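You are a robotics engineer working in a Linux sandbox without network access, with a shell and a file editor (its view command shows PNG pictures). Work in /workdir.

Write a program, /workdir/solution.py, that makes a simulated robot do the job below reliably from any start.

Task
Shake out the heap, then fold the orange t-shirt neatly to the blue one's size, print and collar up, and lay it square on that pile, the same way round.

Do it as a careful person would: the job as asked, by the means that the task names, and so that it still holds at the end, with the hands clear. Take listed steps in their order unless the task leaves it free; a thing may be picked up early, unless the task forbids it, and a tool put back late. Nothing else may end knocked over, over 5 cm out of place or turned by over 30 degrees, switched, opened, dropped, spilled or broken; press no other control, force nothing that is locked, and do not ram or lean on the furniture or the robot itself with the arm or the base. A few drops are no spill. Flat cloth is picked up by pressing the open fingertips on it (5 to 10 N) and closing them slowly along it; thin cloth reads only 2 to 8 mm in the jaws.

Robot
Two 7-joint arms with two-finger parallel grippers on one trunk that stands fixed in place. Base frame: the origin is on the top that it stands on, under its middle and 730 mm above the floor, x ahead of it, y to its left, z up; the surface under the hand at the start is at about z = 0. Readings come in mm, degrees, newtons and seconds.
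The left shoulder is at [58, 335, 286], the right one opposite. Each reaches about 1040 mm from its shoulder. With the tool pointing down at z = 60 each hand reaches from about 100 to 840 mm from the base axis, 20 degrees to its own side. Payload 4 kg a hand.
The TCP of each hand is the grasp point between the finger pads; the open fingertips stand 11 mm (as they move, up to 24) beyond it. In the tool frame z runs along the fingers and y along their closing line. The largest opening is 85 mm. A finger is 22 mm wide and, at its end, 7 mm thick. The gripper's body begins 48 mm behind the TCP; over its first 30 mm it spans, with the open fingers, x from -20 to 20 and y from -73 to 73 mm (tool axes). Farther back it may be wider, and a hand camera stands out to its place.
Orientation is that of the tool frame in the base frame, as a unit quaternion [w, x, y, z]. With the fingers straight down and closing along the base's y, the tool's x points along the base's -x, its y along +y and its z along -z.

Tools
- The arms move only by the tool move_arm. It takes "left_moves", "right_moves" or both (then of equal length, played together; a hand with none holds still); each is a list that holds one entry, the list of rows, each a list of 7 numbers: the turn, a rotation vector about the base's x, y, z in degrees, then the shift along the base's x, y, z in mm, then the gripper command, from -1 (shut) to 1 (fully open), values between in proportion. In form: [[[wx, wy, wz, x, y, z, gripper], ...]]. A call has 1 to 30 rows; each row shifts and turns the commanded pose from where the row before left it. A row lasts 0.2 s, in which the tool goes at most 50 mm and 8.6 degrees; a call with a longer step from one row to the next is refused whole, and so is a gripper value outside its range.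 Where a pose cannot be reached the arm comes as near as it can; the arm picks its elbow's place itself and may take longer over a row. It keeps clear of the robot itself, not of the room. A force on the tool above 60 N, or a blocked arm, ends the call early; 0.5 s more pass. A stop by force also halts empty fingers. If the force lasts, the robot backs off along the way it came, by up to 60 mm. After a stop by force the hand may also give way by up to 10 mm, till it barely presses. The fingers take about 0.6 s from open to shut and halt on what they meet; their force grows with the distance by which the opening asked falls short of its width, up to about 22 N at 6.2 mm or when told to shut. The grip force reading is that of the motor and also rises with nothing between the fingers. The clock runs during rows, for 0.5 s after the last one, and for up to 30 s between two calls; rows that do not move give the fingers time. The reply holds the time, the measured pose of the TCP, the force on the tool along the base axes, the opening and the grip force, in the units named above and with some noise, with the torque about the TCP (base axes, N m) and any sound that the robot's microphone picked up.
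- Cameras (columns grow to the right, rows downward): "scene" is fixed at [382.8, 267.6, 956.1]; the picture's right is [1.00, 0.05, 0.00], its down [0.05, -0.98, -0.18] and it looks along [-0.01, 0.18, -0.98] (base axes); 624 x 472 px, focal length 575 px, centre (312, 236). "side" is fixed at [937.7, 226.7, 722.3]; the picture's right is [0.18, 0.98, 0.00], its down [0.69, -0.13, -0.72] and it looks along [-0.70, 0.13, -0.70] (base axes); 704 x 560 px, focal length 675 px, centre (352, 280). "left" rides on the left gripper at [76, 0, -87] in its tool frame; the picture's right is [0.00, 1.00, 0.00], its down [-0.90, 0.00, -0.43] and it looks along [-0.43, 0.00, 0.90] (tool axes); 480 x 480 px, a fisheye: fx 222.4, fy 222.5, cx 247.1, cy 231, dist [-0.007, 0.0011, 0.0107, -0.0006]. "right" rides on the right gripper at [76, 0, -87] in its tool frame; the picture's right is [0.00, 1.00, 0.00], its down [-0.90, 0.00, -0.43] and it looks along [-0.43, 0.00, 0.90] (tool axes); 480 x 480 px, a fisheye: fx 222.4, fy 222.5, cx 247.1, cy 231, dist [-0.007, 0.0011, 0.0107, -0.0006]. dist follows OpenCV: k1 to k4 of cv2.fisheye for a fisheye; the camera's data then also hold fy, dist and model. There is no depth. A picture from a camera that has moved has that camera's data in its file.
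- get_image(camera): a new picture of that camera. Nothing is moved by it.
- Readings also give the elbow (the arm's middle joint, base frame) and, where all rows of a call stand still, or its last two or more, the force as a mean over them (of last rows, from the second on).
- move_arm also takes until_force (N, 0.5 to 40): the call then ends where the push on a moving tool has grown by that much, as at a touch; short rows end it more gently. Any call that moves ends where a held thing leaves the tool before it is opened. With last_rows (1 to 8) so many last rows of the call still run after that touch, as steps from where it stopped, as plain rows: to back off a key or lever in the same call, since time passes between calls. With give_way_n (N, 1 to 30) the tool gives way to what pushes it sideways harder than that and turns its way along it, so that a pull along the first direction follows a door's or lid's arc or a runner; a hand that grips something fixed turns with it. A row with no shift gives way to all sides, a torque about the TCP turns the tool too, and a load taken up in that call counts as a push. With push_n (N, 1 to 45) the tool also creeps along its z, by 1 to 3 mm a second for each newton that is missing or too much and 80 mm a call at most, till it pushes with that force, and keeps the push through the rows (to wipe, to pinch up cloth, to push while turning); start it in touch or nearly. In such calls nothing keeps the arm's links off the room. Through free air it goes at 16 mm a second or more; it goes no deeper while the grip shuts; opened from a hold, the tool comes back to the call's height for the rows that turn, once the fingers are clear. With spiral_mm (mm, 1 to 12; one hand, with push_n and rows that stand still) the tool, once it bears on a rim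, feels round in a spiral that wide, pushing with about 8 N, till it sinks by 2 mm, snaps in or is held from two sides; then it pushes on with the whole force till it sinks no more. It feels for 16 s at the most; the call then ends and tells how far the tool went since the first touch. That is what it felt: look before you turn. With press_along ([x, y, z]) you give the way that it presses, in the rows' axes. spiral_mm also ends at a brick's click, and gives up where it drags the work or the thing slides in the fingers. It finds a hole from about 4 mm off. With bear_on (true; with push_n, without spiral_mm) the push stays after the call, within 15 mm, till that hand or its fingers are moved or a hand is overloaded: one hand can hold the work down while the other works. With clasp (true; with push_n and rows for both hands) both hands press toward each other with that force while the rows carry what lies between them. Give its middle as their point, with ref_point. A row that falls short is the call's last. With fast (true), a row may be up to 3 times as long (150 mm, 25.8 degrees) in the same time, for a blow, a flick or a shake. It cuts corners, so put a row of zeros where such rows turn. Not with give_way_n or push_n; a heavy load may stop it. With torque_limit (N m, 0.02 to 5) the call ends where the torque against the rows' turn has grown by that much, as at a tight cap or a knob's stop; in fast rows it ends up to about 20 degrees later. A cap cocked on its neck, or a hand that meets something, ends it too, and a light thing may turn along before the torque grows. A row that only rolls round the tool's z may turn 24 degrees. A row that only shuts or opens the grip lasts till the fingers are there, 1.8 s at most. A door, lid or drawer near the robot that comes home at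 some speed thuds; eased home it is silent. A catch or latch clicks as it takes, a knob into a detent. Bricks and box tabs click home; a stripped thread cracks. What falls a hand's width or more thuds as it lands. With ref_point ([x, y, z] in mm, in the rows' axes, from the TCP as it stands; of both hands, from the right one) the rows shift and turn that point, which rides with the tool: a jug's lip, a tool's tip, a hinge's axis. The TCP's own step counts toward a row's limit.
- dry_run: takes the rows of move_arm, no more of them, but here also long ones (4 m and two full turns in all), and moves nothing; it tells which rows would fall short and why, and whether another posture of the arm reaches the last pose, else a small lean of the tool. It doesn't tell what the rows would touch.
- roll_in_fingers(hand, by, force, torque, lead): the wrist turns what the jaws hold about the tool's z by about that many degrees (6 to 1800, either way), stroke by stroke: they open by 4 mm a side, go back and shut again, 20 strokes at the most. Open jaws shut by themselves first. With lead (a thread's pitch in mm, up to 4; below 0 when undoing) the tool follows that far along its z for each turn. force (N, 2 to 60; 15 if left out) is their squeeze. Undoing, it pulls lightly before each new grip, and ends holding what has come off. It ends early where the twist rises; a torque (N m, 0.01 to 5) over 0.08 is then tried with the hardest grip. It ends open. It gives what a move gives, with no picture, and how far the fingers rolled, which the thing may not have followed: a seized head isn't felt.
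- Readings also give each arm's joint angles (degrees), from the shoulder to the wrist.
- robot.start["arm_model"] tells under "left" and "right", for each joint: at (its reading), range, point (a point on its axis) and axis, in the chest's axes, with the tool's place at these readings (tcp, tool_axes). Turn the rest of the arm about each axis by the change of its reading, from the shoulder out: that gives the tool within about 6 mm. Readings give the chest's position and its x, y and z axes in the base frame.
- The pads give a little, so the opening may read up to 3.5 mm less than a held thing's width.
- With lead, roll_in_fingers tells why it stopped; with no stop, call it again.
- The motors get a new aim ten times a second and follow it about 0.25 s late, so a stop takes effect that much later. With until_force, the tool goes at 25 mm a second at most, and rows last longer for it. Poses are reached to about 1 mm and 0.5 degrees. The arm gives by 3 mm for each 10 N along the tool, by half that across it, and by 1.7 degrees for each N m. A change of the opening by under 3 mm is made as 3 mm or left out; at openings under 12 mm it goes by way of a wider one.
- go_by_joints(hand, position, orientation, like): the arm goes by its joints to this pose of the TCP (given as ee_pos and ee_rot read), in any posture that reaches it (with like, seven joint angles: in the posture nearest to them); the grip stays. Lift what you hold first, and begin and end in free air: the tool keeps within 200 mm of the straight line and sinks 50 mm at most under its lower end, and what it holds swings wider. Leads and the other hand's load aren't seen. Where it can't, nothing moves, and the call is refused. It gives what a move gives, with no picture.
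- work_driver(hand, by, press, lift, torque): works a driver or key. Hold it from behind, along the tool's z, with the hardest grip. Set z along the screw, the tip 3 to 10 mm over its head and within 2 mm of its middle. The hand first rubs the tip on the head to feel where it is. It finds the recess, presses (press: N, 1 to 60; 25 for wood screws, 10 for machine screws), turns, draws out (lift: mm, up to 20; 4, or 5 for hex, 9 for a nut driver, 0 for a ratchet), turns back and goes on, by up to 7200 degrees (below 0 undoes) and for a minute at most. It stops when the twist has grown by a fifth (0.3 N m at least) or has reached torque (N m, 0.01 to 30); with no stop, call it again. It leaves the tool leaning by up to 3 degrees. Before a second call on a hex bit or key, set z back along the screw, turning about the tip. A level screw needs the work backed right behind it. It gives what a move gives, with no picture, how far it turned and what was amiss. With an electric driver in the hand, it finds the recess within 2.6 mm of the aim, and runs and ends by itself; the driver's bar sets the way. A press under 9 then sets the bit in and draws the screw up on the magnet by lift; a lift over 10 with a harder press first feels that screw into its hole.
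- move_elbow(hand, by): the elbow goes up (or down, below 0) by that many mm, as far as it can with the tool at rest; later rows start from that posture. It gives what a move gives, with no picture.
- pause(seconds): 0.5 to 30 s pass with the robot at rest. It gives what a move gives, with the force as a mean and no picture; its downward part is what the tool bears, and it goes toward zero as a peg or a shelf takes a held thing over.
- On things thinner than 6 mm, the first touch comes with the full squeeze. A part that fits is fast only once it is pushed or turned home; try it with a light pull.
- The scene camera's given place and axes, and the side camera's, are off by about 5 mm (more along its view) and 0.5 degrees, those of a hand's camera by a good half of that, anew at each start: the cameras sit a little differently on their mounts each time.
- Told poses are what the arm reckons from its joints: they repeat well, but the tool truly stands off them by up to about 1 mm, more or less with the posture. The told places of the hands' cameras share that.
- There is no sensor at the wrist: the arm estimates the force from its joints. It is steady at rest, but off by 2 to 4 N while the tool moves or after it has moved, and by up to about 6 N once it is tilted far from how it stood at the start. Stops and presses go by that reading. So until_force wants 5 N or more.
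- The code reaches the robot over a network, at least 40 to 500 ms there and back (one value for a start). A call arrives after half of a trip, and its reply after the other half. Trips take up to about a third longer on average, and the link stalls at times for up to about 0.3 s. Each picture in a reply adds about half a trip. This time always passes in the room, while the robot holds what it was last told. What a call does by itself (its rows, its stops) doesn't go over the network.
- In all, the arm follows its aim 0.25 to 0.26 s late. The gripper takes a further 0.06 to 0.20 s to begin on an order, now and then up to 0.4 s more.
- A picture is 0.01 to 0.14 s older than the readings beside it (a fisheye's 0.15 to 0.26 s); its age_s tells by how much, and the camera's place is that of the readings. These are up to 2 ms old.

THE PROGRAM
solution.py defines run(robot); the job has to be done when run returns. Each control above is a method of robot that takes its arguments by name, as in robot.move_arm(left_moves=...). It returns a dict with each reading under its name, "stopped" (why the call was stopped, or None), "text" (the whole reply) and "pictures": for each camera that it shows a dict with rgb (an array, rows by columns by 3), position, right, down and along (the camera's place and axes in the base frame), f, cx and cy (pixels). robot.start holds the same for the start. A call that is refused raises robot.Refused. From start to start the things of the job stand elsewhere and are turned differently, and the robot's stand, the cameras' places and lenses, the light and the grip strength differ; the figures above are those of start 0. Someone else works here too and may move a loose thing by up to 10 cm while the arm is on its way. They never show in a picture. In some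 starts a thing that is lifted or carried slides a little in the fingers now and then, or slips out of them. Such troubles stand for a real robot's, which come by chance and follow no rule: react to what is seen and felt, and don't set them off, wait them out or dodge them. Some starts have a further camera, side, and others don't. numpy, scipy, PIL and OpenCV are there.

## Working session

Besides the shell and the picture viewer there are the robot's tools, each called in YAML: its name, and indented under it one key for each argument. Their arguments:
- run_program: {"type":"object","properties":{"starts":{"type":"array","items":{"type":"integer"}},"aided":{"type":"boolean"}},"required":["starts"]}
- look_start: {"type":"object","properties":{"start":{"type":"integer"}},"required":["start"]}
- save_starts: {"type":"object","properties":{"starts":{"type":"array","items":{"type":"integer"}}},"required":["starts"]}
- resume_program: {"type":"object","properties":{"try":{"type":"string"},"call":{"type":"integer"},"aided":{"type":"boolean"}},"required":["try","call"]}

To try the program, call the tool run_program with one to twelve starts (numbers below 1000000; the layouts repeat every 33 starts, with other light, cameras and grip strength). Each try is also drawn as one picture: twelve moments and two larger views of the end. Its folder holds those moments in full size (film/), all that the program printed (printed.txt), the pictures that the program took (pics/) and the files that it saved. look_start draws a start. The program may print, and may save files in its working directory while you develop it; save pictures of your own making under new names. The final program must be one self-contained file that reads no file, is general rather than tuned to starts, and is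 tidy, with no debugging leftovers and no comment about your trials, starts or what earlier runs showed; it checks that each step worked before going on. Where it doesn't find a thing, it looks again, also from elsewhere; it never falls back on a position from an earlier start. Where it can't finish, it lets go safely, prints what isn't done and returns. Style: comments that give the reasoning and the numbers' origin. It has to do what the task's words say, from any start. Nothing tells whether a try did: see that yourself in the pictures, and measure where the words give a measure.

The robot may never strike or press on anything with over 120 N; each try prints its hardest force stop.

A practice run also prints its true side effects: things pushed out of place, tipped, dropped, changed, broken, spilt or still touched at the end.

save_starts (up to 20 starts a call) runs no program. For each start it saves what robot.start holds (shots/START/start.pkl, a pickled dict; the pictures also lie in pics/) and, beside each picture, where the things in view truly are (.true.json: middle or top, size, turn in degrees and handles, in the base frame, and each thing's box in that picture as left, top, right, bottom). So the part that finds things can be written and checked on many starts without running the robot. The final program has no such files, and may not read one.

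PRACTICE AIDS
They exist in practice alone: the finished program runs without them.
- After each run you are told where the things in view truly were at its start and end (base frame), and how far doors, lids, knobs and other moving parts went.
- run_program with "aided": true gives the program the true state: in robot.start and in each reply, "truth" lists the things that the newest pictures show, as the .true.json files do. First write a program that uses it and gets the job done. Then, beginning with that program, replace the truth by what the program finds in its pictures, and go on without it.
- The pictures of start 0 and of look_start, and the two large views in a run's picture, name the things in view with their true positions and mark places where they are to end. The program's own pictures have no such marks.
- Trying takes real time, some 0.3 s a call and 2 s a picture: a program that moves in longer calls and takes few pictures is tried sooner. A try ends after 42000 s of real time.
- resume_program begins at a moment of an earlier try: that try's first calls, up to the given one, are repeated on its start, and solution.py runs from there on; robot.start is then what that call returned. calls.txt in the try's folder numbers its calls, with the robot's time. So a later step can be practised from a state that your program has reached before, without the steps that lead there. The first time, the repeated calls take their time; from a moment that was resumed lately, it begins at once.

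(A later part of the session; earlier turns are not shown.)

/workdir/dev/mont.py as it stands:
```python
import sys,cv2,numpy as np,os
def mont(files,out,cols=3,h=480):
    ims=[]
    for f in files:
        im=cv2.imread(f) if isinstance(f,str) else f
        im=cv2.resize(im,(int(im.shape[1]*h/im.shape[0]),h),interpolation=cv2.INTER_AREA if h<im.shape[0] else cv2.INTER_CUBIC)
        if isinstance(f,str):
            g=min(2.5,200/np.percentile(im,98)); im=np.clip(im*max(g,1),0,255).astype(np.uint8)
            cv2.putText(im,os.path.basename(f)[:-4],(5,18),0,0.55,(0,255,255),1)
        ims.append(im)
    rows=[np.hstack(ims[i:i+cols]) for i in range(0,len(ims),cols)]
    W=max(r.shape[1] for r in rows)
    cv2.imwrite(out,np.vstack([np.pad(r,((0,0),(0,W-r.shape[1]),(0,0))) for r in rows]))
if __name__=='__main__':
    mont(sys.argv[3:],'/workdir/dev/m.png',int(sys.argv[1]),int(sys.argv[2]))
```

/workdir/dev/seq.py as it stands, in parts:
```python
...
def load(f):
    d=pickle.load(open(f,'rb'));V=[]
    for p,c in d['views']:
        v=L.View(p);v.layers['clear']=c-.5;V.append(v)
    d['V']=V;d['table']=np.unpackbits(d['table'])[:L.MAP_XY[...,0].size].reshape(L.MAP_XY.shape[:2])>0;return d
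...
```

```bash
cd /workdir; cat dev/exp.py dev/tail.py dev/variants.py dev/mock.py dev/ed.py
```

```text
# ======================= experiments (development only) =======================
OPS=[]
SH=dict(FL=(.5,-.5),FR=(-.5,-.5),NR=(-.5,.5),NL=(.5,.5),L=(.5,0),R=(-.5,0),F=(0,-.5),N=(0,.5))
def rimof(p): return resampled(p.size*np.array([(-.5,-.5),(.5,-.5),(.5,.5),(-.5,.5)]),30)
def tow_cost(self,p,share,c,a):
    pts=placed(p.size*share*.7,c,a);ahead=placed(unit(p.size*share),0,a)
    slip=angle_between(np.diff(pts,axis=-2),ahead[...,1:,:]+ahead[...,:-1,:]).max(-1)
    room=lookup(self.scene.way,placed(rimof(p),c[...,None,:],a[...,None,:])).min((-1,-2))
    return excess(slip,10,15)+excess(10-room,0,15)
def see(self,c,a,ground):
    self.shirt_at=c;v,m=self.scene.find_orange(c,ground+12);b=Box(m,a);self.ground=ground
    say('RESULT off',ints(local(b.centre,c,a)),'turn %.0f'%wrap(bearing(b.axis)-bearing(a)),ints(b.size),'out %.0f full %.2f'%(b.sticks_out,b.fullness));return b
def do_slide(self,p,cs,As,extra,force):
    global PRESS
    old,PRESS=PRESS,force
    try:
        T=np.array([[slide_track(p,c,a,t,self.ground) for t in (w,w-np.copysign(360,w))] for c,a in zip(cs,As) for w in [wrap(bearing(a)-bearing(p.axis))]])
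        q=T[...,2:3,:]+(T[...,3:4,:]-T[...,2:3,:])*np.linspace(0,1,12)[1:,None]
        cost=np.abs(T[...,3,HEADING]-T[...,2,HEADING])/60+length(T[...,3,XY]-T[...,2,XY])/200+np.array(extra)[:,None]
        if not self.ground: cost=cost+self.scene.crowding(placed(rimof(p),q[...,None,XY],toward(q[...,None,HEADING])),8).max(-1)
        plan,(h,k,j)=self.arms.easiest(alone(T),cost);say('slide by',ints(cs[k]-p.centre),'turn',ints(T[k,j,3,HEADING]-T[k,j,2,HEADING]))
        plan[:,3,Z]+=self.touch_down(plan)
        turn=abs(plan[h,3,HEADING]-plan[h,2,HEADING]);self.carry(plan[:,3:4],20);self.arms.follow(plan[:,4:])
    finally: PRESS=old
    return see(self,cs[k],As[k],self.ground)
def op_stage(self,p,name,force=7):
    pile=self.pile;off=unit(p.size*SH[name]);cs,As,ex=[],[],[]
    for bend in np.array([0,1,-1,2,-2,3,-3,4,-4])/1000:
        ang=bearing(placed(off,0,pile.axis));ax=pile.centre-AXLE*toward(ang);got=0
        for i in range(50):
            ax=ax-10*toward(ang);ang+=np.degrees(10*bend);c=ax+AXLE*toward(ang);a=placed(off*(-1,1),0,toward(ang))
            if (np.abs(local(placed(rimof(p),c,a),pile.centre,pile.axis))-pile.size/2).max(1).min()>45+got*40:
                cs.append(c);As.append(a);b=copy.copy(p);b.centre,b.axis=c,a;ex.append(tow_cost(self,b,SH[name],*towing(b,SH[name],pile.centre,pile.axis)).min());got+=1
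                if got==2:break
    return do_slide(self,p,cs,As,ex,force)
def do_tow(self,p,opts,ground,lift,lean):
    T,C,O=[],[],[]
    for name,c,a in opts:
        cs,As=towing(p,SH[name],c,a);cost=tow_cost(self,p,SH[name],cs,As)
        for k in cost.argsort()[:2]:
            for l in {lean,lean/2,0}: T.append(tow_track(p,SH[name],cs[k],As[k],(self.ground,ground),lift,l));C.append(cost[k]+(lean-l)/5);O.append((name,c,a,l,cost[k]))
    plan,(h,k)=self.arms.easiest(alone(np.array(T)),np.array(C));name,c,a,l,cost=O[k]
    say('tow',name,'by',ints(c-p.centre),'turn',ints(wrap(bearing(a)-bearing(p.axis))),'lean',l,'cost %.1f'%cost)
    self.was=p.centre,p.axis,name
    self.pinch(plan);self.carry(plan[:,3:8],20);self.carry(plan[:,8:-3],20);self.release(plan)
    return see(self,c,a,ground)
def op_tow(self,p,names,lift=25,lean=0):
    return do_tow(self,p,[(n,self.pile.centre,s*self.pile.axis) for n in names.split() for s in(1,-1)],PILE_TOP,lift,lean)
def op_off(self,p):
    p=do_tow(self,p,[(n,p.centre+(330 if len(n)>1 else 260)*placed(unit(p.size*SH[n]),0,p.axis),p.axis) for n in SH],0,10,0);self.pile=self.scene.find_pile();return p
def op_nudge(self,p,force=4):
    c,a=self.pile.centre,self.pile.axis*np.sign(self.pile.axis@p.axis)
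    if length(c-p.centre)<10 and a@p.axis>.995: c,a=c+(10,10),toward(bearing(a)+10)
    return do_slide(self,p,[c],[a],[0],force)
def op_twist(self,p,by,force):
    return do_slide(self,p,[p.centre+d for d in 60*toward(np.arange(0,360,45))],[toward(bearing(p.axis)+by)]*8,[0]*8,force)
def op_pair(self,p,*a):
    r=self.arms.reading
    try: return do_pair(self,p,*a)
    except NoRoom:
        if self.ground or r is not self.arms.reading: raise
    cs=[np.array([x,y],float) for x in(340,380,420) for y in(-120,-60,0,60)]
    return do_pair(self,do_slide(self,p,cs,[toward(np.array(0. if p.axis[0]>0 else 180.))]*12,[length(c-MIDDLE)/60 for c in cs],7),*a)
def do_pair(self,p,end=.5,roll=0,bite=50):
    pile=self.pile;inward=-p.axis*np.sign(end);across=right_of(inward);hw=p.size[0]/2-20;edge=p.point(0,end)+inward*8*(end>0)
    hang=p.size[1]-bite+5;way=pile.axis;fin=pile.centre+way*(p.size[1]/2-bite-8*(end>0)+10);start=fin-way*(hang+20);P,C=[],[]
    for flip,lb,more,r0,r1 in itertools.product((1,-1),(0,-14,14),(0,-20,20),{roll,0},{roll,0}):
        turn=wrap(bearing(way*flip)-bearing(inward));ac=right_of(way*flip);T=[]
        for side,r in((1,r0),(-1,r1)):
            g=pinch_poses(edge+side*across*hw,inward,8,bite,across*(lb-side*14),self.ground);hd=g[SHUT][HEADING];sp=ac*(lb+more-side*14);o=side*ac*hw
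            top=edge+inward*hang;mid=right_of(toward(bearing(inward)+turn/2))
            T.append(track(*g,pose(edge+inward*90+side*across*hw,110,hd,across*(lb-side*14)),pose(top+side*across*hw,hang+PILE_TOP+35,hd,across*(lb-side*14)),
              pose((top+start)/2+side*mid*hw,hang+PILE_TOP+40,hd+turn/2,mid*(lb+more/2-side*14)),pose(start+o,hang+PILE_TOP+35,hd+turn,sp-way*r/2),pose(start+o,hang+PILE_TOP,hd+turn,sp-way*r/2),
              pose(fin+o-way*.42*hang,PILE_TOP+.6*hang,hd+turn,sp-way*r*.7),*release_poses(fin+o,way,PILE_TOP+24,hd+turn,sp-way*r,45)))
        P.append(either_way(*T));C.append(abs(more)/15+(2*roll-r0-r1)/15)
    plan,(h,k)=self.arms.easiest(np.stack(P,1),np.array(C));say('pair option',k)
    self.was=p.centre,p.axis,'FL'
    self.pinch(plan);self.carry(plan[:,3:7],(24,30,35,35));self.carry(plan[:,7:-3],20);self.release(plan)
    return see(self,pile.centre,way*np.sign(end),PILE_TOP)
def stack(self,p):
    import copy as cp;globals()['copy']=cp
    self.pile=self.scene.find_pile();self.ground=0
    for name,*a in OPS:
        say('OP',name,*a)
        if name in('nudge','off') and not self.ground or name in('stage','twist','tow') and self.ground: continue
        try: p=globals()['op_'+name](self,p,*a)
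        except Setback as e:
            self.let_go();c=self.shirt_at;p=see(self,c,p.axis,self.ground)
Job.stack=stack


# ======================= development only =======================
import os, sys, time, pickle, traceback
class Halt(BaseException): pass
def say(*a):
    with open('log.txt','a') as f: print(*a,file=f)
def ints(x): return str(np.rint(np.asarray(x,float)).astype(int).tolist()).replace(' ','')
class Spy:
    def __init__(s,r,cap):
        s.r=r;s.Refused=r.Refused;s.t0=time.time();s.cap=cap;s.n=0;s.T=s.B=None;s.t=0
        s.start=r.start if 'left_ee_pos' in r.start else r.pause(seconds=0.5)
    def note(s,tag,r):
        s.n+=1
        for t in r.get('truth') or []:
            if 'orange' in t['name']:s.T=t
            if 'blue t' in t['name']:s.B=t
        if 'time' not in r:return r
        s.t=r['time'];st=[f.name for f in traceback.extract_stack() if f.name not in('note','follow','must_follow','move_arm','w')]
        say(s.n,'.'.join(st[-2:]),tag,'t',r['time'],'real %.0f'%(time.time()-s.t0),*['| %s z%.1f F%s w%s'%(ints(r[h+'_ee_pos'][:2]),r[h+'_ee_pos'][2],ints(r[h+'_ft_force']),r[h+'_opening']) for h in HANDS],(r['stopped'] or '')[:110])
        say('    #q',*[ints(r[h+'_joint angles']) for h in HANDS])
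        for l in r['text'].split('\n'):
            if l and not l.startswith(('time','left_','right_','chest','left joints','right joints','stopped')): say('    !',l[:220])
        if s.T: say('    #T',ints(s.T['own_corners']),ints(s.T['neck']),{k:v for k,v in s.T.items() if k not in('own_corners','neck','name','box','corners','centre')})
        if time.time()-s.t0>s.cap: raise Halt()
        return r
    def move_arm(s,**k): return s.note('[%d]'%len(k['left_moves'][0]),s.r.move_arm(**k))
    def pause(s,**k): return s.note('',s.r.pause(**k))
    def get_image(s,**k): return s.note('',s.r.get_image(**k))
    def go_by_joints(s,**k):
        try: return s.note(k['hand']+ints(k['like']),s.r.go_by_joints(**k))
        except s.Refused as e: say('    ! refused',str(e)[:200]);raise
def hook(owner,name,after=None,before=None):
    f=getattr(owner,name)
    def w(*a,**k):
        if before: before(*a,**k)
        r=f(*a,**k)
        if after: after(r,*a,**k)
        return r
    setattr(owner,name,w)
def why(a,plans,k):
    P=a.rated(plans[k][None],True)[0][0];P=np.concatenate([a.aim[:,None],P],1);n=P.shape[1];t=np.arange(0,n-.99,1/3)
    Q=np.stack([[np.interp(t,range(n),P[h,:,j]) for j in range(7)] for h in(0,1)]).transpose(0,2,1);B=[];o={}
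    for h in(0,1):
        q=within_reach(h,Q[h]);ax,w,e=posture(h,q);b=balls(h,ax,w,e,q[:,6]);B.append(b);sp=length(w-SHOULDERS[h]);be=angle_between(w-e,ax[...,2]);hi=np.cross(ax[...,2],w-e)
        ro=q[:,3]-azimuth(h,q[:,:2]);ro+=wrap(np.degrees(np.arctan2(-dot(hi,ax[...,0]),dot(hi,ax[...,1])))-ro);pi=(q[:,2]<8)*(q[:,6]>40);le=length(q[:,LEAN])
        for nm,v in dict(far=excess(sp,FARTHEST+3,5),near=excess(-sp,3-NEAREST,8),bend=excess(be,MOST_BEND+1,3),straight=excess(-be,-22,14),roll=excess(abs(ro),145,8),lean=excess(le,0,35)+excess(le*pi,20,6),uneven=excess(abs(dot(q[:,LEAN]-Q[h][:,LEAN],ax[:,XY,1]))*pi,0,1.5),
            fixed=excess(-gap(b[:,LOWER],BALL_RADII[LOWER],FIXED_BALLS[:,XYZ],FIXED_BALLS[:,3]),-40,9),own=excess(-gap(b[:,HAND],BALL_RADII[HAND],b[:,UPPER],BALL_RADII[UPPER]),-30,11),obst=excess(-clearance(b,a.obstacles),-8,2.3)).items():o['LR'[h]+nm]=v
    o['arms']=excess(-gap(B[0],BALL_RADII,B[1],BALL_RADII),-70,15)
    say('   why',*['%s %.0f@%.1f'%(k,v.max(),t[v.argmax()]-1) for k,v in o.items() if v.max()>1.5])
_run=run
def run(robot):
    G=globals();n=int(os.getcwd().split('start')[-1].split('_')[0]) if 'start' in os.getcwd() else 0
    v=VARIANTS.get(n,{});G.update(v);say('variant',v);spy=Spy(robot,CAP);e=Arms.easiest
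    def easy(a,plans,extra=0.):
        who=[f.name for f in traceback.extract_stack() if f.name not in('easy','best_site','make_fold','w')][-1];c=a.rated(plans,True)[1] if who!='look' or MOCK else 0
        try:r=e(a,plans,extra)
        except NoRoom: say('plan',who,'- NO%.0f'%np.min(c));why(a,plans,np.unravel_index(c.argmin(),c.shape)) if MOCK else 0;raise
        if who!='look' or MOCK: say('plan',who,ints(r[1]),'%.0f/%.0f'%(c[r[1]],(c+extra)[r[1]]))
        if MOCK and c[r[1]]>4: why(a,plans,r[1])
        return r
    Arms.easiest=easy;MOCK='mock' in os.getcwd()
    def shot(views,sc,*a,**k):
        pickle.dump(dict(views=[(v.camera,v.layers['clear']>0) for v in views],T=spy.T,B=spy.B,table=np.packbits(sc.table),t=spy.t),open('look_%03d.pkl'%spy.n,'wb'))
        if sc.pile and spy.B: say('pile',spy.n,ints(sc.pile.size),'off',ints(local(sc.pile.centre,np.array(spy.B['centre'][:2]),toward(spy.B['yaw']+90))),'%.1f'%wrap(bearing(sc.pile.axis)-spy.B['yaw']-90))
    hook(Scene,'photograph',shot)
    hook(Cloth,'__init__',lambda r,c,*a:say('cloth',spy.n,'overlap %.3f'%c.overlap,'flat',c.flat(),'up',c.print_up,ints(c.origin),ints(bearing(c.axis)),'hems',len(c.hems())))
    hook(Box,'__init__',lambda r,b,*a:sys._getframe(3).f_code.co_name!='photograph' and say('box',spy.n,ints(b.centre),ints(bearing(b.axis)),ints(b.size),'out %.0f full %.2f'%(b.sticks_out,b.fullness)))
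    hook(Setback,'__init__',lambda r,s,*a:say('SETBACK',*a))
    def snap(*a,**k):
        for c in('side','scene'):
            try: spy.get_image(camera=c)
            except robot.Refused: pass
    if SNAP:
        late=lambda *a,**k:any(f.name in('stack','fold') for f in traceback.extract_stack()) and snap()
        hook(Job,'carry',late);hook(Job,'open_sleeves',snap,snap);G['see0']=see;G['see']=lambda *a:(see0(*a),snap())[0];hook(Job,'release',late);hook(Job,'pinch',lambda *a:any(f.name=='stack' for f in traceback.extract_stack()) and snap())
    try:_run(spy)
    except Halt: say('HALT')
    except Exception: say(traceback.format_exc())
    say('END t',spy.t,spy.T,spy.B)
V=lambda cross,sz,*ops,**k:dict(CROSS=cross,SLEEVE_Z=sz,OPS=ops,ANY_FACE=True,**k)
VARIANTS={
 3:V('collar',5,('stage','FL',7),('tow','FL',25,0),('nudge',4),('off',),('stage','L',4),('tow','L',70,0)),
 11:V('collar',8,('stage','FL',4),('tow','FL',25,40),('nudge',3),('off',),('stage','L',10),('tow','L',40,40)),
 17:V('hem',5,('stage','FL',12),('tow','FL',60,0),('nudge',7),('off',),('twist',90,7),('stage','FL',7),('tow','FL',15,0)),
 23:V('hem',4,('tow','FL FR',25,0),('nudge',4),('off',),('stage','L',7),('tow','L',100,0)),
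 22:V('collar',4,('tow','FL FR NL NR',25,30),('nudge',4),('off',),('stage','FL',7),('tow','FL',45,30)),
 26:V('hem',6,('stage','L',7),('tow','L',70,30),('nudge',4),('off',),('stage','FL',7),('tow','FL',25,0)),
 9:V('hem',5,('pair',.5,0),('pair',.5,40),('nudge',4),('off',),('stage','FL',7),('tow','FL',25,0)),
 16:V('collar',6,('pair',.5,40),('nudge',7),('off',),('stage','F',7),('tow','F',70,0)),
 21:V('collar',5,('tow','FL FR',25,0),('nudge',4),('off',),('stage','F',7),('pair',.5,40)),
 14:V('hem',8,('pair',-.5,0),('nudge',4),('off',),('stage','FL',7),('tow','FL',40,0)),
 8:V('collar',5,('stage','F',7),('tow','F',70,0),('nudge',4),('off',),('stage','FL',7),('tow','FL',25,0)),
 19:V('hem',4,('pair',.5,40),('nudge',4),('off',),('stage','FR',7),('tow','FR',25,0)),
}
CAP=9000;SNAP=True
"""Offline stand-in: no physics, only checks rows and renders a scripted cloth."""
import sys,os,pickle,json,time,numpy as np,cv2,importlib.util
from scipy.spatial.transform import Rotation as R
sys.path.insert(0,'/workdir/dev')
spec=importlib.util.spec_from_file_location('L','/workdir/solution.py');L=importlib.util.module_from_spec(spec);spec.loader.exec_module(L)
def layout(s):
    d=pickle.load(open(f'/workdir/shots/{s}/start.pkl','rb'));t={}
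    for c in d['pictures']:
        for x in json.load(open(f'/workdir/shots/{s}/pics/000_{c}.true.json'))['things']: t[x['name']]=x
    hd=-45 if s in(6,8,10,15,19,24) else 0 if s in(5,7,9,14,16,18,20,21,32) else 45
    votes=0
    for h in L.HANDS:
        v=L.View(d['pictures'][h]);w,sc=v.laid(0,v.layers['wood'],np.asarray(v.camera['rgb'])[...,0]);votes=votes|((w>0)&(sc>70))
    w=L.main_patch(L.opened(votes>0,30),L.length(L.MAP_XY-L.MIDDLE)<400);q=L.local(L.MAP_XY[w],0,L.toward(hd))
    return d,t,hd,q[:,0].min(),q[:,0].max(),q[:,1].max()
class Mock:
    class Refused(Exception):pass
    def __init__(s,n,up):
        d,t,hd,a,b,u=layout(n);s.d=d;s.up=up;s.t=0
        b=415+50*round((b-417)/50);a=b-800;s.board=L.placed([(b+5,u-1200),(b+350,u-1200),(b+350,u+50),(b+5,u+50)],0,L.toward(hd));s.table=L.placed([(a,u-1200),(b,u-1200),(b,u),(a,u)],0,L.toward(hd));s.dim=(hd,int(a),int(b),int(u))
        B=t['folded blue t-shirt'];s.B=(np.array(B['centre'][:2]),L.toward(B['yaw']+90))
        O=t['orange t-shirt'];c=np.array(O['centre'][:2]);s.cloth=L.hull(np.vstack([c+85*L.toward(np.arange(0,360,40)),np.array(O['own_corners'])[:,:2]]));s.print=None
        s.p=[np.array(d[h+'_ee_pos']) for h in L.HANDS];s.R=[R.from_quat(np.roll(d[h+'_ee_rot'],-1)) for h in L.HANDS];s.w=[85,85]
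        s.hd=[L.azimuth(k,s.p[k][:2])+(2*k-1)*d[h+'_joint angles'][6] for k,h in enumerate(L.HANDS)]
        s.state='heap';s.grab={};s.hist=[];s.trace=[];s.start={**d,**s.reading()}
    def tip(s,k): return s.p[k]+s.R[k].apply([0,0,24.3])
    def reading(s):
        r={'time':round(s.t,1),'stopped':None,'text':''}
        for k,h in enumerate(L.HANDS):
            s.hd[k]+=L.wrap(L.bearing(s.R[k].apply([1,0,0]))-s.hd[k])
            r.update({h+'_ee_pos':s.p[k].round(1).tolist(),h+'_ee_rot':np.roll(s.R[k].as_quat(),1).tolist(),h+'_opening':max(s.w[k],4),h+'_gripper_force':0,h+'_ft_force':[0,0,7*(s.tip(k)[2]<8+42*(np.abs(L.local(s.tip(k)[:2],*s.B))<(100,120)).all())],
              h+'_joint angles':[0,0,0,0,0,0,(s.hd[k]-L.azimuth(k,s.p[k][:2]))*(2*k-1)],h+'_elbow':L.raised_elbow(k,s.p[k]-s.R[k].apply([0,0,309.5])).tolist()})
        return r
    def pause(s,seconds): s.t+=seconds;return s.reading()
    def go_by_joints(s,**k): raise s.Refused()
    def move_arm(s,left_moves,right_moves,fast=False,**o):
        assert len(left_moves[0])==len(right_moves[0])<=30
        for rows in zip(left_moves[0],right_moves[0]):
            for k,r in enumerate(rows):
                assert np.linalg.norm(r[:3])<=8.6*(3 if fast else 1) and np.linalg.norm(r[3:6])<=50*(3 if fast else 1) and -1<=r[6]<=1,r
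                s.p[k]=s.p[k]+r[3:6];s.R[k]=R.from_rotvec(r[:3],degrees=True)*s.R[k];s.w[k]=(r[6]+1)*42.5
                if s.w[k]==0 and k not in s.grab:s.grab[k]=s.tip(k)
            s.t+=.2;h0=list(s.hd);s.reading()
            if s.state=='packet':
                on=[k for k in(0,1) if k in s.grab or s.w[k]>80 and s.tip(k)[2]<50]
                if on and len(s.grab)<2:
                    k=on[0];c0=s.hist[-1][k][:2];mv=lambda q:L.placed(L.local(q,c0,L.toward(h0[k])),s.tip(k)[:2],L.toward(s.hd[k]));s.cloth=mv(s.cloth)
                    if s.print is not None:s.print=mv(s.print)
            s.hist.append([s.tip(0),s.tip(1)])
            if s.grab and all(s.w[k]>0 for k in s.grab):s.drop();s.grab={}
        s.t+=.8
        if s.state=='heap' and s.grab and len(s.hist)>9:
            k=list(s.grab)[0]
            if s.tip(k)[2]<25 and s.hist[-8][k][2]>100:
                s.cloth=L.placed([(-20,0),(20,0),(70,-330),(0,-480),(-70,-330)],s.tip(k)[:2],L.unit((s.tip(k)-s.hist[-8][k])[:2]));s.state='cone';s.trace.append(s.cloth)
        return s.reading()
    def drop(s):
        ks=list(s.grab);now=np.mean([s.hist[-2][k] for k in ks],0)[:2];way=L.unit(now-np.mean([s.hist[-7][k] for k in ks],0)[:2]);bar=np.array([(-60,-12),(60,-12),(60,12),(-60,12)])
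        if s.state=='cone' and len(ks)==1: s.state='heap';return
        if s.state=='packet' and len(ks)==1: s.trace.append(s.cloth);return
        if s.state=='cone':
            s.o,s.a=now-way*310,way;sh=L.SHIRT.copy();sh[:,1]=sh[:,1].clip(0,325);s.cloth=L.placed(sh,s.o,s.a);s.state='spread'
        elif s.state=='packet': s.cloth=L.placed([(-93,45),(93,45),(93,-180),(-93,-180)],now,way);s.o,s.a=now-way*385,way;s.up=True
        elif len(ks)==2 and max(h[0][2] for h in s.hist[-20:])>250:
            e0=(s.grab[0]-s.grab[1])[:2]@L.right_of(s.a);s.o,s.a=now+way*30,-way;e1=(s.tip(0)-s.tip(1))[:2]@L.right_of(s.a)
            s.up^=bool(e0*e1<0);s.cloth=L.placed(L.SHIRT,s.o,s.a);s.state='flat'
        else:
            m=(now+np.mean([s.grab[k] for k in ks],0)[:2])/2+5*way;q=L.local(L.resampled(s.cloth,4),m,way);q[:,1]=q[:,1].clip(0,None);s.cloth=L.placed(q,m,way)
            if abs(way@s.a)>.7:
                s.state='packet';s.cloth=L.placed([(-93,0),(93,0),(93,222),(-93,222)],m,way)
                if way@s.a<0: s.a=way;s.o=m-way*205;s.up=not s.up
        s.print=L.placed(bar+(0,240),s.o,s.a) if s.up else None;s.trace.append(s.cloth)
    def get_image(s,camera):
        if camera not in L.HANDS: raise s.Refused()
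        k=L.HANDS.index(camera);p=dict(s.d['pictures'][camera]);Q=s.R[k];s.t+=.3
        p.update(position=s.p[k]+Q.apply([76,0,-87]),right=Q.apply([0,1,0]),down=Q.apply([-.9026,0,-.4305]),along=Q.apply([-.4305,0,.9026]))
        im=np.full((480,480,3),(100,98,88),np.uint8);v=L.View.__new__(L.View);v.camera=p
        box=np.array([(-1,-1),(1,-1),(1,1),(-1,1)]);z=54 if L.length(s.cloth.mean(0)-s.B[0])<60 else 4
        for poly,h,c in((s.table,0,(170,128,80)),(L.placed(box*(90,110),*s.B),36,(55,75,95)),(L.placed(box*(60,12)-(0,80),*s.B),40,(200,190,170)),(s.cloth,z,(165,88,45)),(s.print,z,(200,170,130)),(s.board,131,(190,200,200))):
            if poly is not None:
                q=L.resampled(poly,5);cv2.fillPoly(im,[np.rint(v.project(np.c_[q,np.full(len(q),h)])[0]*8).astype(np.int32)],c,cv2.LINE_8,3)
        p['rgb']=im;return {'pictures':{camera:p},'stopped':None,'text':''}
def one(n):
    from mont import mont
    d=f'/tmp/mock/000_start{n}';os.makedirs(d,exist_ok=True);os.chdir(d);os.system('rm -f *')
    m=Mock(n%33,n>=33);t=time.time();L.run(m)
    im=np.full((330,330,3),255,np.uint8);px=lambda q:np.rint(np.c_[165-q[:,1]/4.5,270-q[:,0]/4.5]).astype(np.int32)
    cv2.fillPoly(im,[px(m.table)],(190,220,235));cv2.fillPoly(im,[px(L.placed(np.array([(-1,-1),(1,-1),(1,1),(-1,1)])*(94,114),*m.B))],(200,100,0))
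    cv2.fillPoly(im,[px(m.board)],(255,220,200))
    for b in((60,330),(60,-330),(0,0)):cv2.circle(im,tuple(map(int,px(np.array([b]))[0])),10,(0,0,0),-1)
    for q,c in zip(m.trace,[(0,160,0),(200,0,200)]+[(0,0,255)]*9):cv2.polylines(im,[px(q)],True,c)
    cv2.putText(im,str(n),(3,15),0,.5,(0,0,0));cv2.imwrite('plan.png',im)
    cs=[l.split()[1][:5]+':'+l.split()[3]+('*' if l.split()[1][:4]=='fold' and l.split()[2][1:2] in('2','3') else '') for l in open('log.txt') if l.startswith('plan') and ('NO' in l or l.split()[1][:4]!='look' and float(l.split('/')[-1])>4)][:12]
    print(n,m.dim,'t%.0f cpu%.0f'%(m.t,time.time()-t),*cs,*[l for l in open('log.txt') if 'Error' in l],flush=True)
if __name__=='__main__':
    from multiprocessing import Pool
    ns=eval(sys.argv[1]);Pool(2,maxtasksperchild=1).map(one,ns,1)
    from mont import mont
    mont([cv2.imread(f'/tmp/mock/000_start{n}/plan.png') for n in ns][:36],'/workdir/dev/m.png',6,280)
def ed(p,*pairs):
    p='/workdir/'+p;s=open(p).read()
    for a,b in zip(pairs[::2],pairs[1::2]):
        if isinstance(a,tuple):
            i=s.index(a[0]);j=s.index(a[1],i) if a[1] else len(s);s=s[:i]+b+s[j:]
        else:
            assert a in s,a;s=s.replace(a,b)
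    open(p,'w').write(s)
```

```bash
cd /workdir; cat dev/lay.py; ls runs | tail -15; ls dev; python3 -c "
import pickle
L=pickle.load(open('dev/layouts.pkl','rb'));print(type(L));print(L[0] if not isinstance(L,dict) else list(L.items())[:2])"
```

```text
import sys,json,pickle,numpy as np,cv2,lib as L
from mock import layout
from mont import mont
ims=[];out={}
for s in range(33):
    d,t,hd,a,b,u=layout(s);ax=L.toward(hd)
    B=t['folded blue t-shirt'];O=t['orange t-shirt']
    loc=lambda p:L.local(np.array(p[:2],float),0,ax)
    oth={k:(np.rint(loc(v.get('centre',v.get('top',[0,0])))-(b,u)).astype(int).tolist(),v.get('size'),int(L.wrap(v.get('yaw',0)-hd))) for k,v in t.items() if 't-shirt' not in k}
    print(s,hd,int(a),int(b),int(u),'pile',np.rint(loc(B['centre'])-(b,u)),int(L.wrap(B['yaw']+90-hd)),'heap',np.rint(loc(O['centre'])-(b,u)),oth if s<12 else '')
    im=np.full((330,330,3),255,np.uint8);px=lambda q:np.rint(np.c_[165-q[:,1]/4.5,250-q[:,0]/4.5]).astype(np.int32)
    cv2.fillPoly(im,[px(L.placed([(a,u-1200),(b,u-1200),(b,u),(a,u)],0,ax))],(190,220,235))
    cv2.fillPoly(im,[px(L.placed([(b+15,u-1200),(b+300,u-1200),(b+300,u),(b+15,u)],0,ax))],(255,220,200))
    cv2.fillPoly(im,[px(L.placed(np.array([(-1,-1),(1,-1),(1,1),(-1,1)])*(94,114),np.array(B['centre'][:2]),L.toward(B['yaw']+90)))],(200,100,0))
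    cv2.circle(im,tuple(map(int,px(np.array([O['centre'][:2]]))[0])),20,(0,120,255),1)
    for q in((60,330),(60,-330),(0,0)):
        c=tuple(map(int,px(np.array([q]))[0]));cv2.circle(im,c,10,(0,0,0),-1)
        if q[0]:cv2.circle(im,c,int(712/4.5),(0,160,0),1);cv2.circle(im,c,int(270/4.5),(0,0,200),1)
    if s==0: cv2.polylines(im,[px(L.placed(L.SHIRT,np.array([600,400]),L.toward(0)))],True,(0,0,0))
    cv2.putText(im,str(s),(3,25),0,.9,(0,0,0),2);ims.append(im)
mont(ims,'m.png',7,250)
007_start118
007_start120
007_start122
008_start11
008_start14
008_start16
008_start17
008_start19
008_start21
008_start22
008_start23
008_start26
008_start3
008_start8
008_start9
base0.py
base1.py
base2.py
cache.py
cache_006.pkl
cache_007.pkl
cache_008.pkl
e1.py
e2.py
ed.py
exp.py
exp2.py
geo.py
kin.py
lay.py
layouts.pkl
lg.sh
lib.py
looks.py
m.png
m1.png
mock.py
mont.py
o1.png
o1.py
o2.py
o3.py
o4.py
ov0.png
ov1.png
overview.py
p1.py
prof.py
res.py
seq.py
show.py
sn.py
src_006
src_007
t1.py
t2.py
t3.py
t4.py
t5.py
t6.py
t7.py
t8.py
t9.py
tail.py
top.py
v8.py
variants.py
why.py
z.py
<class 'dict'>
[(0, ({'orange t-shirt': {'name': 'orange t-shirt', 'centre': [509.0, 285.0, 32.0], 'corners': [[408.0, 248.0, 2.0], [589.0, 231.0, 8.0], [597.0, 334.0, 12.0], [415.0, 359.0, 9.0]], 'top_z': 112.0, 'own_corners': [[557.0, 323.0, 1.0], [512.0, 294.0, 2.0], [423.0, 350.0, 1.0], [593.0, 256.0, 1.0]], 'lies_open': 0.2, 'neck': [426.0, 245.0, 4.0], 'box': [261, 376, 398, 546]}, 'folded blue t-shirt': {'name': 'folded blue t-shirt', 'centre': [277.0, 468.0, 31.0], 'size': [189.0, 229.0, 21.0], 'yaw': 133.0, 'tilt': 0, 'foot_top_z': [21.0, 42.0], 'box': [343, 234, 519, 359]}, 'folded green t-shirt': {'name': 'folded green t-shirt', 'centre': [271.0, 477.0, 10.0], 'size': [189.0, 229.0, 21.0], 'yaw':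 130.0, 'tilt': 0, 'foot_top_z': [-2.0, 22.0], 'box': [349, 295, 522, 369]}}, 45, np.float64(-339.4112549695429), np.float64(466.6904755831214), np.float64(760.8468965567251))), (1, ({'orange t-shirt': {'name': 'orange t-shirt', 'centre': [483.0, 505.0, 32.0], 'corners': [[399.0, 437.0, 2.0], [576.0, 480.0, 8.0], [551.0, 580.0, 12.0], [370.0, 545.0, 9.0]], 'top_z': 112.0, 'own_corners': [[516.0, 557.0, 1.0], [483.0, 514.0, 2.0], [381.0, 539.0, 1.0], [572.0, 504.0, 1.0]], 'lies_open': 0.2, 'neck': [418.0, 440.0, 4.0], 'box': [226, 423, 432, 560]}, 'folded blue t-shirt': {'name': 'folded blue t-shirt', 'centre': [283.0, 642.0, 31.0], 'size': [189.0, 229.0, 21.0], 'yaw': 136.0, 'tilt': 0, 'foot_top_z': [21.0, 42.0], 'box': [467, 439, 654, 560]}, 'folded green t-shirt': {'name': 'folded green t-shirt', 'centre': [277.0, 648.0, 10.0], 'size': [189.0, 229.0, 21.0], 'yaw': 133.0, 'tilt': 0, 'foot_top_z': [-2.0, 22.0], 'box': [650, 500, 656, 560]}, 'linen napkin': {'name': 'linen napkin', 'centre': [615.0, -165.0, 131.0], 'corners': [[606.0, -375.0, 131.0], [825.0, -163.0, 131.0], [619.0, 66.0, 132.0], [401.0, -146.0, 134.0]], 'top_z': 134.0, 'own_corners': [[619.0, 66.0, 132.0], [401.0, -146.0, 134.0], [606.0, -375.0, 131.0], [825.0, -163.0, 131.0]], 'lies_open': 1.0, 'box': [0, 140, 197, 256]}}, 45, np.float64(-435.5777772109134), np.float64(360.62445840513925), np.float64(858.4276323604687)))]
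```

```bash
cd /workdir/dev; OMP_NUM_THREADS=1 python3 lay.py | cut -c1-110; python3 -c "
import pickle,numpy as np
L=pickle.load(open('layouts.pkl','rb'))
for s,(t,hd,a,b,u) in L.items():
    B=t['folded blue t-shirt'];c=np.array(B['centre'][:2]);print(s,c,B['yaw']+90-360,'dL %.0f dR %.0f'%(np.hypot(*(c-(60,330))),np.hypot(*(c-(60,-330)))),end=' | ')
"
```

```text
0 45 -339 466 760 pile [-602. -234.] 178 heap [-308. -199.] {}
1 45 -435 360 858 pile [-614. -204.] -179 heap [-376. -160.] {'linen napkin': ([191, -540], None, -45)}
2 45 -337 463 862 pile [-624. -282.] -161 heap [-328. -181.] {}
3 45 -282 516 864 pile [-602. -274.] 154 heap [-332. -214.] {}
4 45 -436 369 803 pile [-590. -217.] -173 heap [-373. -150.] {'linen napkin': ([182, -536], None, -45)}
5 0 -394 426 812 pile [-603. -304.] 166 heap [-331. -227.] {'linen napkin': ([176, -544], None, 0), 'iron': ([
6 -45 -432 364 875 pile [-627. -250.] 173 heap [-301. -197.] {}
7 0 -388 416 614 pile [-612. -288.] 166 heap [-346. -182.] {'iron heat dial': ([184, -99], None, 0)}
8 -45 -486 319 861 pile [-583. -223.] 177 heap [-395. -165.] {}
9 0 -386 418 806 pile [-610. -182.] -175 heap [-394. -242.] {}
10 -45 -387 414 719 pile [-595. -263.] -177 heap [-376. -226.] {}
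11 45 -278 519 907 pile [-619. -231.] -171 heap [-314. -198.] {}
12 45 -441 362 762 pile [-606. -214.] 176 heap [-376. -276.] 
13 45 -435 370 759 pile [-636. -170.] -167 heap [-392. -171.] 
14 0 -386 422 714 pile [-653. -216.] 171 heap [-339. -205.] 
15 -45 -436 363 756 pile [-629. -204.] -175 heap [-327. -197.] 
16 0 -380 420 756 pile [-632. -174.] 166 heap [-409. -181.] 
17 45 -285 519 707 pile [-622. -158.] -173 heap [-371. -224.] 
18 0 -386 418 708 pile [-636. -274.] -176 heap [-381. -169.] 
19 -45 -486 316 913 pile [-641. -286.] 177 heap [-306. -162.] 
20 0 -384 428 612 pile [-621. -233.] 173 heap [-340. -177.] 
21 0 -396 418 762 pile [-639. -193.] -176 heap [-304. -210.] 
22 45 -336 468 813 pile [-658. -220.] 173 heap [-400. -140.] 
23 45 -285 528 767 pile [-652. -185.] -165 heap [-392. -160.] 
24 -45 -335 468 810 pile [-614. -283.] -146 heap [-325. -253.] 
25 45 -335 462 708 pile [-611. -154.] -180 heap [-305. -196.] 
26 45 -333 466 818 pile [-641. -250.] 163 heap [-317. -148.] 
27 45 -332 465 854 pile [-612. -175.] -163 heap [-307. -163.] 
28 45 -436 366 753 pile [-617. -271.] 151 heap [-295. -170.] 
29 45 -292 513 712 pile [-595. -221.] -161 heap [-387. -165.] 
30 45 -336 472 709 pile [-654. -234.] -175 heap [-332. -173.] 
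31 45 -284 521 813 pile [-665. -288.] -175 heap [-305. -169.] 
32 0 -396 412 708 pile [-603. -279.] -154 heap [-397. -196.] 
0 [277. 468.] -137.0 dL 257 dR 827 | 1 [283. 642.] -134.0 dL 384 dR 997 | 2 [297. 524.] -116.0 dL 306 dR 886 | 3 [356. 478.] -161.0 dL 331 dR 861 | 4 [258. 571.] -128.0 dL 312 dR 922 | 5 [508. 177.] -194.0 dL 473 dR 677 | 6 [ 628. -257.] -232.0 dL 817 dR 573 | 7 [326. 196.] -194.0 dL 298 dR 589 | 8 [ 637. -265.] -228.0 dL 829 dR 581 | 9 [624. 192.] -175.0 dL 581 dR 768 | 10 [ 451. -195.] -222.0 dL 655 dR 414 | 11 [408. 550.] -126.0 dL 412 dR 946 | 12 [215. 560.] -139.0 dL 277 dR 903 | 13 [229. 604.] -122.0 dL 322 dR 949 | 14 [498. 231.] -189.0 dL 449 dR 712 | 15 [ 579. -203.] -220.0 dL 744 dR 534 | 16 [582. 212.] -194.0 dL 535 dR 752 | 17 [316. 461.] -128.0 dL 288 dR 831 | 18 [434. 218.] -176.0 dL 390 dR 663 | 19 [ 673. -215.] -228.0 dL 820 dR 624 | 20 [379. 193.] -187.0 dL 347 dR 613 | 21 [569. 221.] -176.0 dL 521 dR 750 | 22 [285. 554.] -142.0 dL 317 dR 912 | 23 [325. 499.] -120.0 dL 314 dR 870 | 24 [ 476. -270.] -191.0 dL 730 dR 420 | 25 [287. 497.] -135.0 dL 282 dR 858 | 26 [279. 525.] -152.0 dL 293 dR 883 | 27 [377. 584.] -118.0 dL 406 dR 967 | 28 [164. 519.] -164.0 dL 216 dR 855 | 29 [290. 406.] -116.0 dL 242 dR 771 | 30 [208. 465.] -130.0 dL 200 dR 809 | 31 [270. 473.] -130.0 dL 254 dR 830 | 32 [429. 191.] -154.0 dL 394 dR 638 | 
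```

View /workdir/dev/m.png

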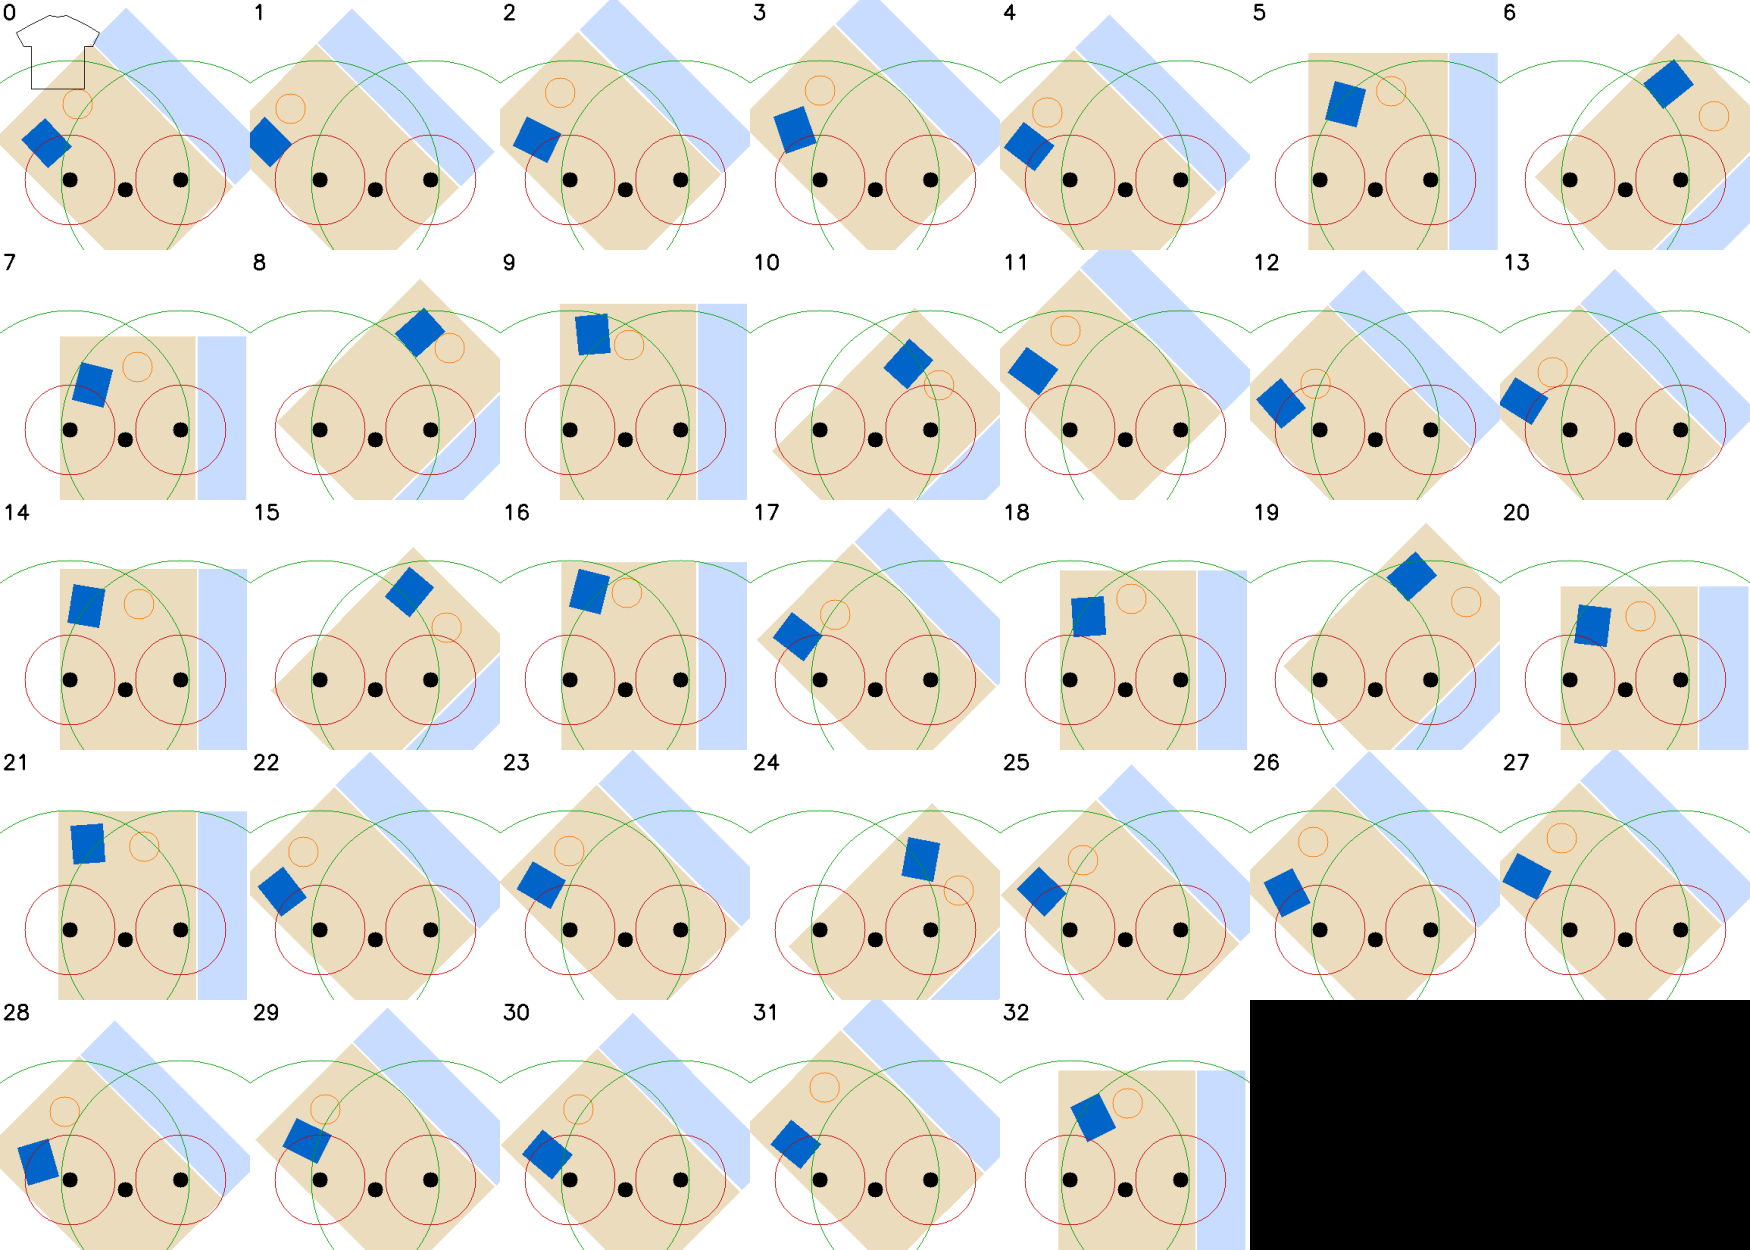

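```bash
cd /workdir; sed -n '/stacking/,/def finish/p' dev/src_007/f_job.py; cat dev/seq.py dev/res.py dev/mont.py dev/lg.sh dev/sn.py dev/top.py; ls runs/008_start16 | head -50; ls runs/008_start16/pics | wc -l
```

```text
    # ------------------------------------------------------------ stacking

    def stack(self, packet):
        pile = self.scene.find_pile()
        grip = pinch_poses(packet.point(0, -0.5), packet.axis, PACKET_LAYERS, PACKET_BITE)
        heading = grip[SHUT][HEADING]
        lift = [pose(packet.point(0, -0.15), 110, heading), pose(packet.point(0, 0.3), packet.size[1] + PILE_TOP + 15, heading)]
        turn = (bearing(-pile.axis) - bearing(packet.axis)) % 360
        leans = list(itertools.product((0, 25, 45), (STACK_LEAN, 20, 0)))
        tracks = np.array([[track(*grip, *lift, *stack_poses(pile, heading + angle, packet.size[1], lean))
                            for lean in leans] for angle in (turn, turn - 360)])
        plan, _ = self.arms.easiest(alone(tracks), [abs(STACK_LEAN - last) / 10 for _, last in leans])
        self.pinch(plan)
        self.carry(plan[:, CARRY:CARRY + 3], (24, 30, 40))
        self.carry(plan[:, CARRY + 3:-3], 20)
        self.release(plan)
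        self.shirt_at = pile.centre
        views, mask = self.scene.find_orange(pile.centre, PILE_TOP + 12)
        return find_folded(views, "orange", PILE_TOP + 12, mask), pile

    def finish(self):
import sys,pickle,glob,numpy as np,lib as L
from show import *
def load(f):
    d=pickle.load(open(f,'rb'));V=[]
    for p,c in d['views']:
        v=L.View(p);v.layers['clear']=c-.5;V.append(v)
    d['V']=V;d['table']=np.unpackbits(d['table'])[:L.MAP_XY[...,0].size].reshape(L.MAP_XY.shape[:2])>0;return d
def tile(f,half=320,z=5,k=0):
    d=load(f);T=d['T'];im=canvas(L,d['V'][k],z)
    if T:
        for p,c in zip(T['own_corners']+[T['neck']],[(255,0,0),(255,255,0),(0,255,0),(0,255,255),(255,255,255)]):dots(L,im,p[:2],c,3 if half>250 else 1)
        c=T['centre'][:2]
    else:
        m=L.agreed(d['V'],'orange',5,d['table']);c=L.MAP_XY[m].mean(0) if m.any() else L.MIDDLE
    return crop(L,im,c,half,f.split('start')[1].replace('/look_',':')[:-4]+' t%d'%d['t']+(' %.2f'%T['lies_open'] if T else '')),T
if __name__=='__main__':
    run,cols,h=sys.argv[1],int(sys.argv[2]),int(sys.argv[3]);ims=[]
    for s in sys.argv[4:]:
        row=[];last=None
        for f in sorted(glob.glob(f'../runs/{run}_start{s}/look_*.pkl'))[2:]:
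            im,T=tile(f);q=np.array(T['own_corners']) if T else np.random.rand(1)*1e5
            if last is not None and np.abs(q-last).max()>12:row.append(im)
            last=q
        ims+=row+[im*0]*(-len(row)%cols)
    mont(ims,'m.png',cols,h)
# res.py run cols h start... : top views of packets
import sys,glob
from seq import *
run,cols,h=sys.argv[1],*map(int,sys.argv[2:4]);ims=[]
for s in sys.argv[4:]:
    row=[];last=None
    for f in sorted(glob.glob(f'../runs/{run}_start{s}/look_*.pkl')):
        n=int(f[-7:-4])
        if f'box {n} ' not in open(f'../runs/{run}_start{s}/log.txt').read():continue
        T=pickle.load(open(f,'rb'))['T']
        if T and T['lies_open']>.45: continue
        row.append(tile(f,190,T['centre'][2]+5 if T else 40)[0])
    ims+=row+[i*0 for i in row[:1]]*(-len(row)%cols)
mont(ims,'m.png',cols,h)
import sys,cv2,numpy as np,os
def mont(files,out,cols=3,h=480):
    ims=[]
    for f in files:
        im=cv2.imread(f) if isinstance(f,str) else f
        im=cv2.resize(im,(int(im.shape[1]*h/im.shape[0]),h),interpolation=cv2.INTER_AREA if h<im.shape[0] else cv2.INTER_CUBIC)
        if isinstance(f,str):
            g=min(2.5,200/np.percentile(im,98)); im=np.clip(im*max(g,1),0,255).astype(np.uint8)
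            cv2.putText(im,os.path.basename(f)[:-4],(5,18),0,0.55,(0,255,255),1)
        ims.append(im)
    rows=[np.hstack(ims[i:i+cols]) for i in range(0,len(ims),cols)]
    W=max(r.shape[1] for r in rows)
    cv2.imwrite(out,np.vstack([np.pad(r,((0,0),(0,W-r.shape[1]),(0,0))) for r in rows]))
if __name__=='__main__':
    mont(sys.argv[3:],'/workdir/dev/m.png',int(sys.argv[1]),int(sys.argv[2]))
# lg.sh run start from to
awk -v a=$3 -v b=$4 '/^[0-9]+ /{n=$1} n>=a&&n<=b' /workdir/runs/$1_start$2/log.txt | grep -v "${5:-#}\|stops so far\|^plan look\|^pile" | sed 's/ real [0-9]*//; s/ cpu.*//; s/the force on the tool//' | cut -c1-170
# sn.py run cols h half last start...  : last side/scene snapshots, cropped round the shirt
import os,sys,glob,re,cv2,numpy as np
from geo import *
from mont import mont
run,cols,h,half,last=sys.argv[1],*map(int,sys.argv[2:6]);ims=[]
for s in sys.argv[6:]:
    fs=sorted(glob.glob(f'../runs/{run}_start{s}/pics/*_{os.environ.get("C","side")}.png'))[-last:]
    for f in fs:
        im=cv2.imread(f);x=cv2.GaussianBlur(im,(0,0),1.5).astype(float)+3;r=np.log(x[...,2]/x[...,1]);w=np.log(x[...,2]/x[...,0])
        m=cv2.morphologyEx(((r>.5)&(w>1.)).astype(np.uint8),cv2.MORPH_OPEN,np.ones((7,7)));n,l,st,c=cv2.connectedComponentsWithStats(m)
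        c=c[1+st[1:,4].argmax()].astype(int) if n>1 else (300,200)
        im=np.clip(im*min(2.5,max(1,210/np.percentile(im,97))),0,255).astype(np.uint8)
        im=np.pad(im,((half,half),(half,half),(0,0)))[c[1]:c[1]+2*half,c[0]:c[0]+2*half].copy();cv2.putText(im,s+':'+f.split('/')[-1][:3],(3,14),0,.45,(0,255,255));ims.append(im)
mont(ims,'m.png',cols,h)
# top.py run cols h half z start:from:to[:cx:cy] ... : scene pictures laid flat
import sys,glob,json,cv2,numpy as np
from mont import mont
run,cols,h,half,z=sys.argv[1],*map(int,sys.argv[2:6]);ims=[]
for a in sys.argv[6:]:
    s,lo,hi,cx,cy=map(int,a.split(':'))
    for f in sorted(glob.glob(f'../runs/{run}_start{s}/pics/*_scene.png')):
        n=int(f.split('/')[-1][:3])
        if not lo<=n<=hi: continue
        c=json.load(open(f[:-3]+'json'));u=np.linspace(half,-half,h);P=np.stack(np.broadcast_arrays(cx+u[:,None],cy+u[None],z),-1)-c['position'];d=P@c['along']
        im=cv2.imread(f);im=cv2.remap(im,(c['cx']+c['f']*(P@c['right'])/d).astype('f'),(c['cy']+c['f']*(P@c['down'])/d).astype('f'),cv2.INTER_CUBIC)
        im=np.clip(im*min(2.5,max(1,200/np.percentile(im,90))),0,255).astype(np.uint8);cv2.putText(im,f'{s}:{n}',(3,14),0,.45,(0,255,255));ims.append(im)
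mont(ims,'m.png',cols,h)
calls.txt
film
film.png
log.txt
look_002.pkl
look_005.pkl
look_008.pkl
look_016.pkl
look_028.pkl
look_040.pkl
look_047.pkl
look_062.pkl
look_075.pkl
look_079.pkl
look_087.pkl
look_096.pkl
look_108.pkl
look_119.pkl
look_124.pkl
look_138.pkl
look_151.pkl
look_163.pkl
look_175.pkl
look_179.pkl
look_188.pkl
look_210.pkl
look_221.pkl
pics
printed.txt
solution.py
202
```

```bash
cd /workdir/dev; grep -l "stack" ../runs/007_*/log.txt; OMP_NUM_THREADS=1 python3 res.py 007 6 250 $(grep -l "stack.release" ../runs/007_*/log.txt | sed 's/.*start//; s/\/log.txt//')
```

```text
../runs/007_start108/log.txt
../runs/007_start115/log.txt
../runs/007_start117/log.txt
../runs/007_start118/log.txt
../runs/007_start120/log.txt
../runs/007_start122/log.txt
```

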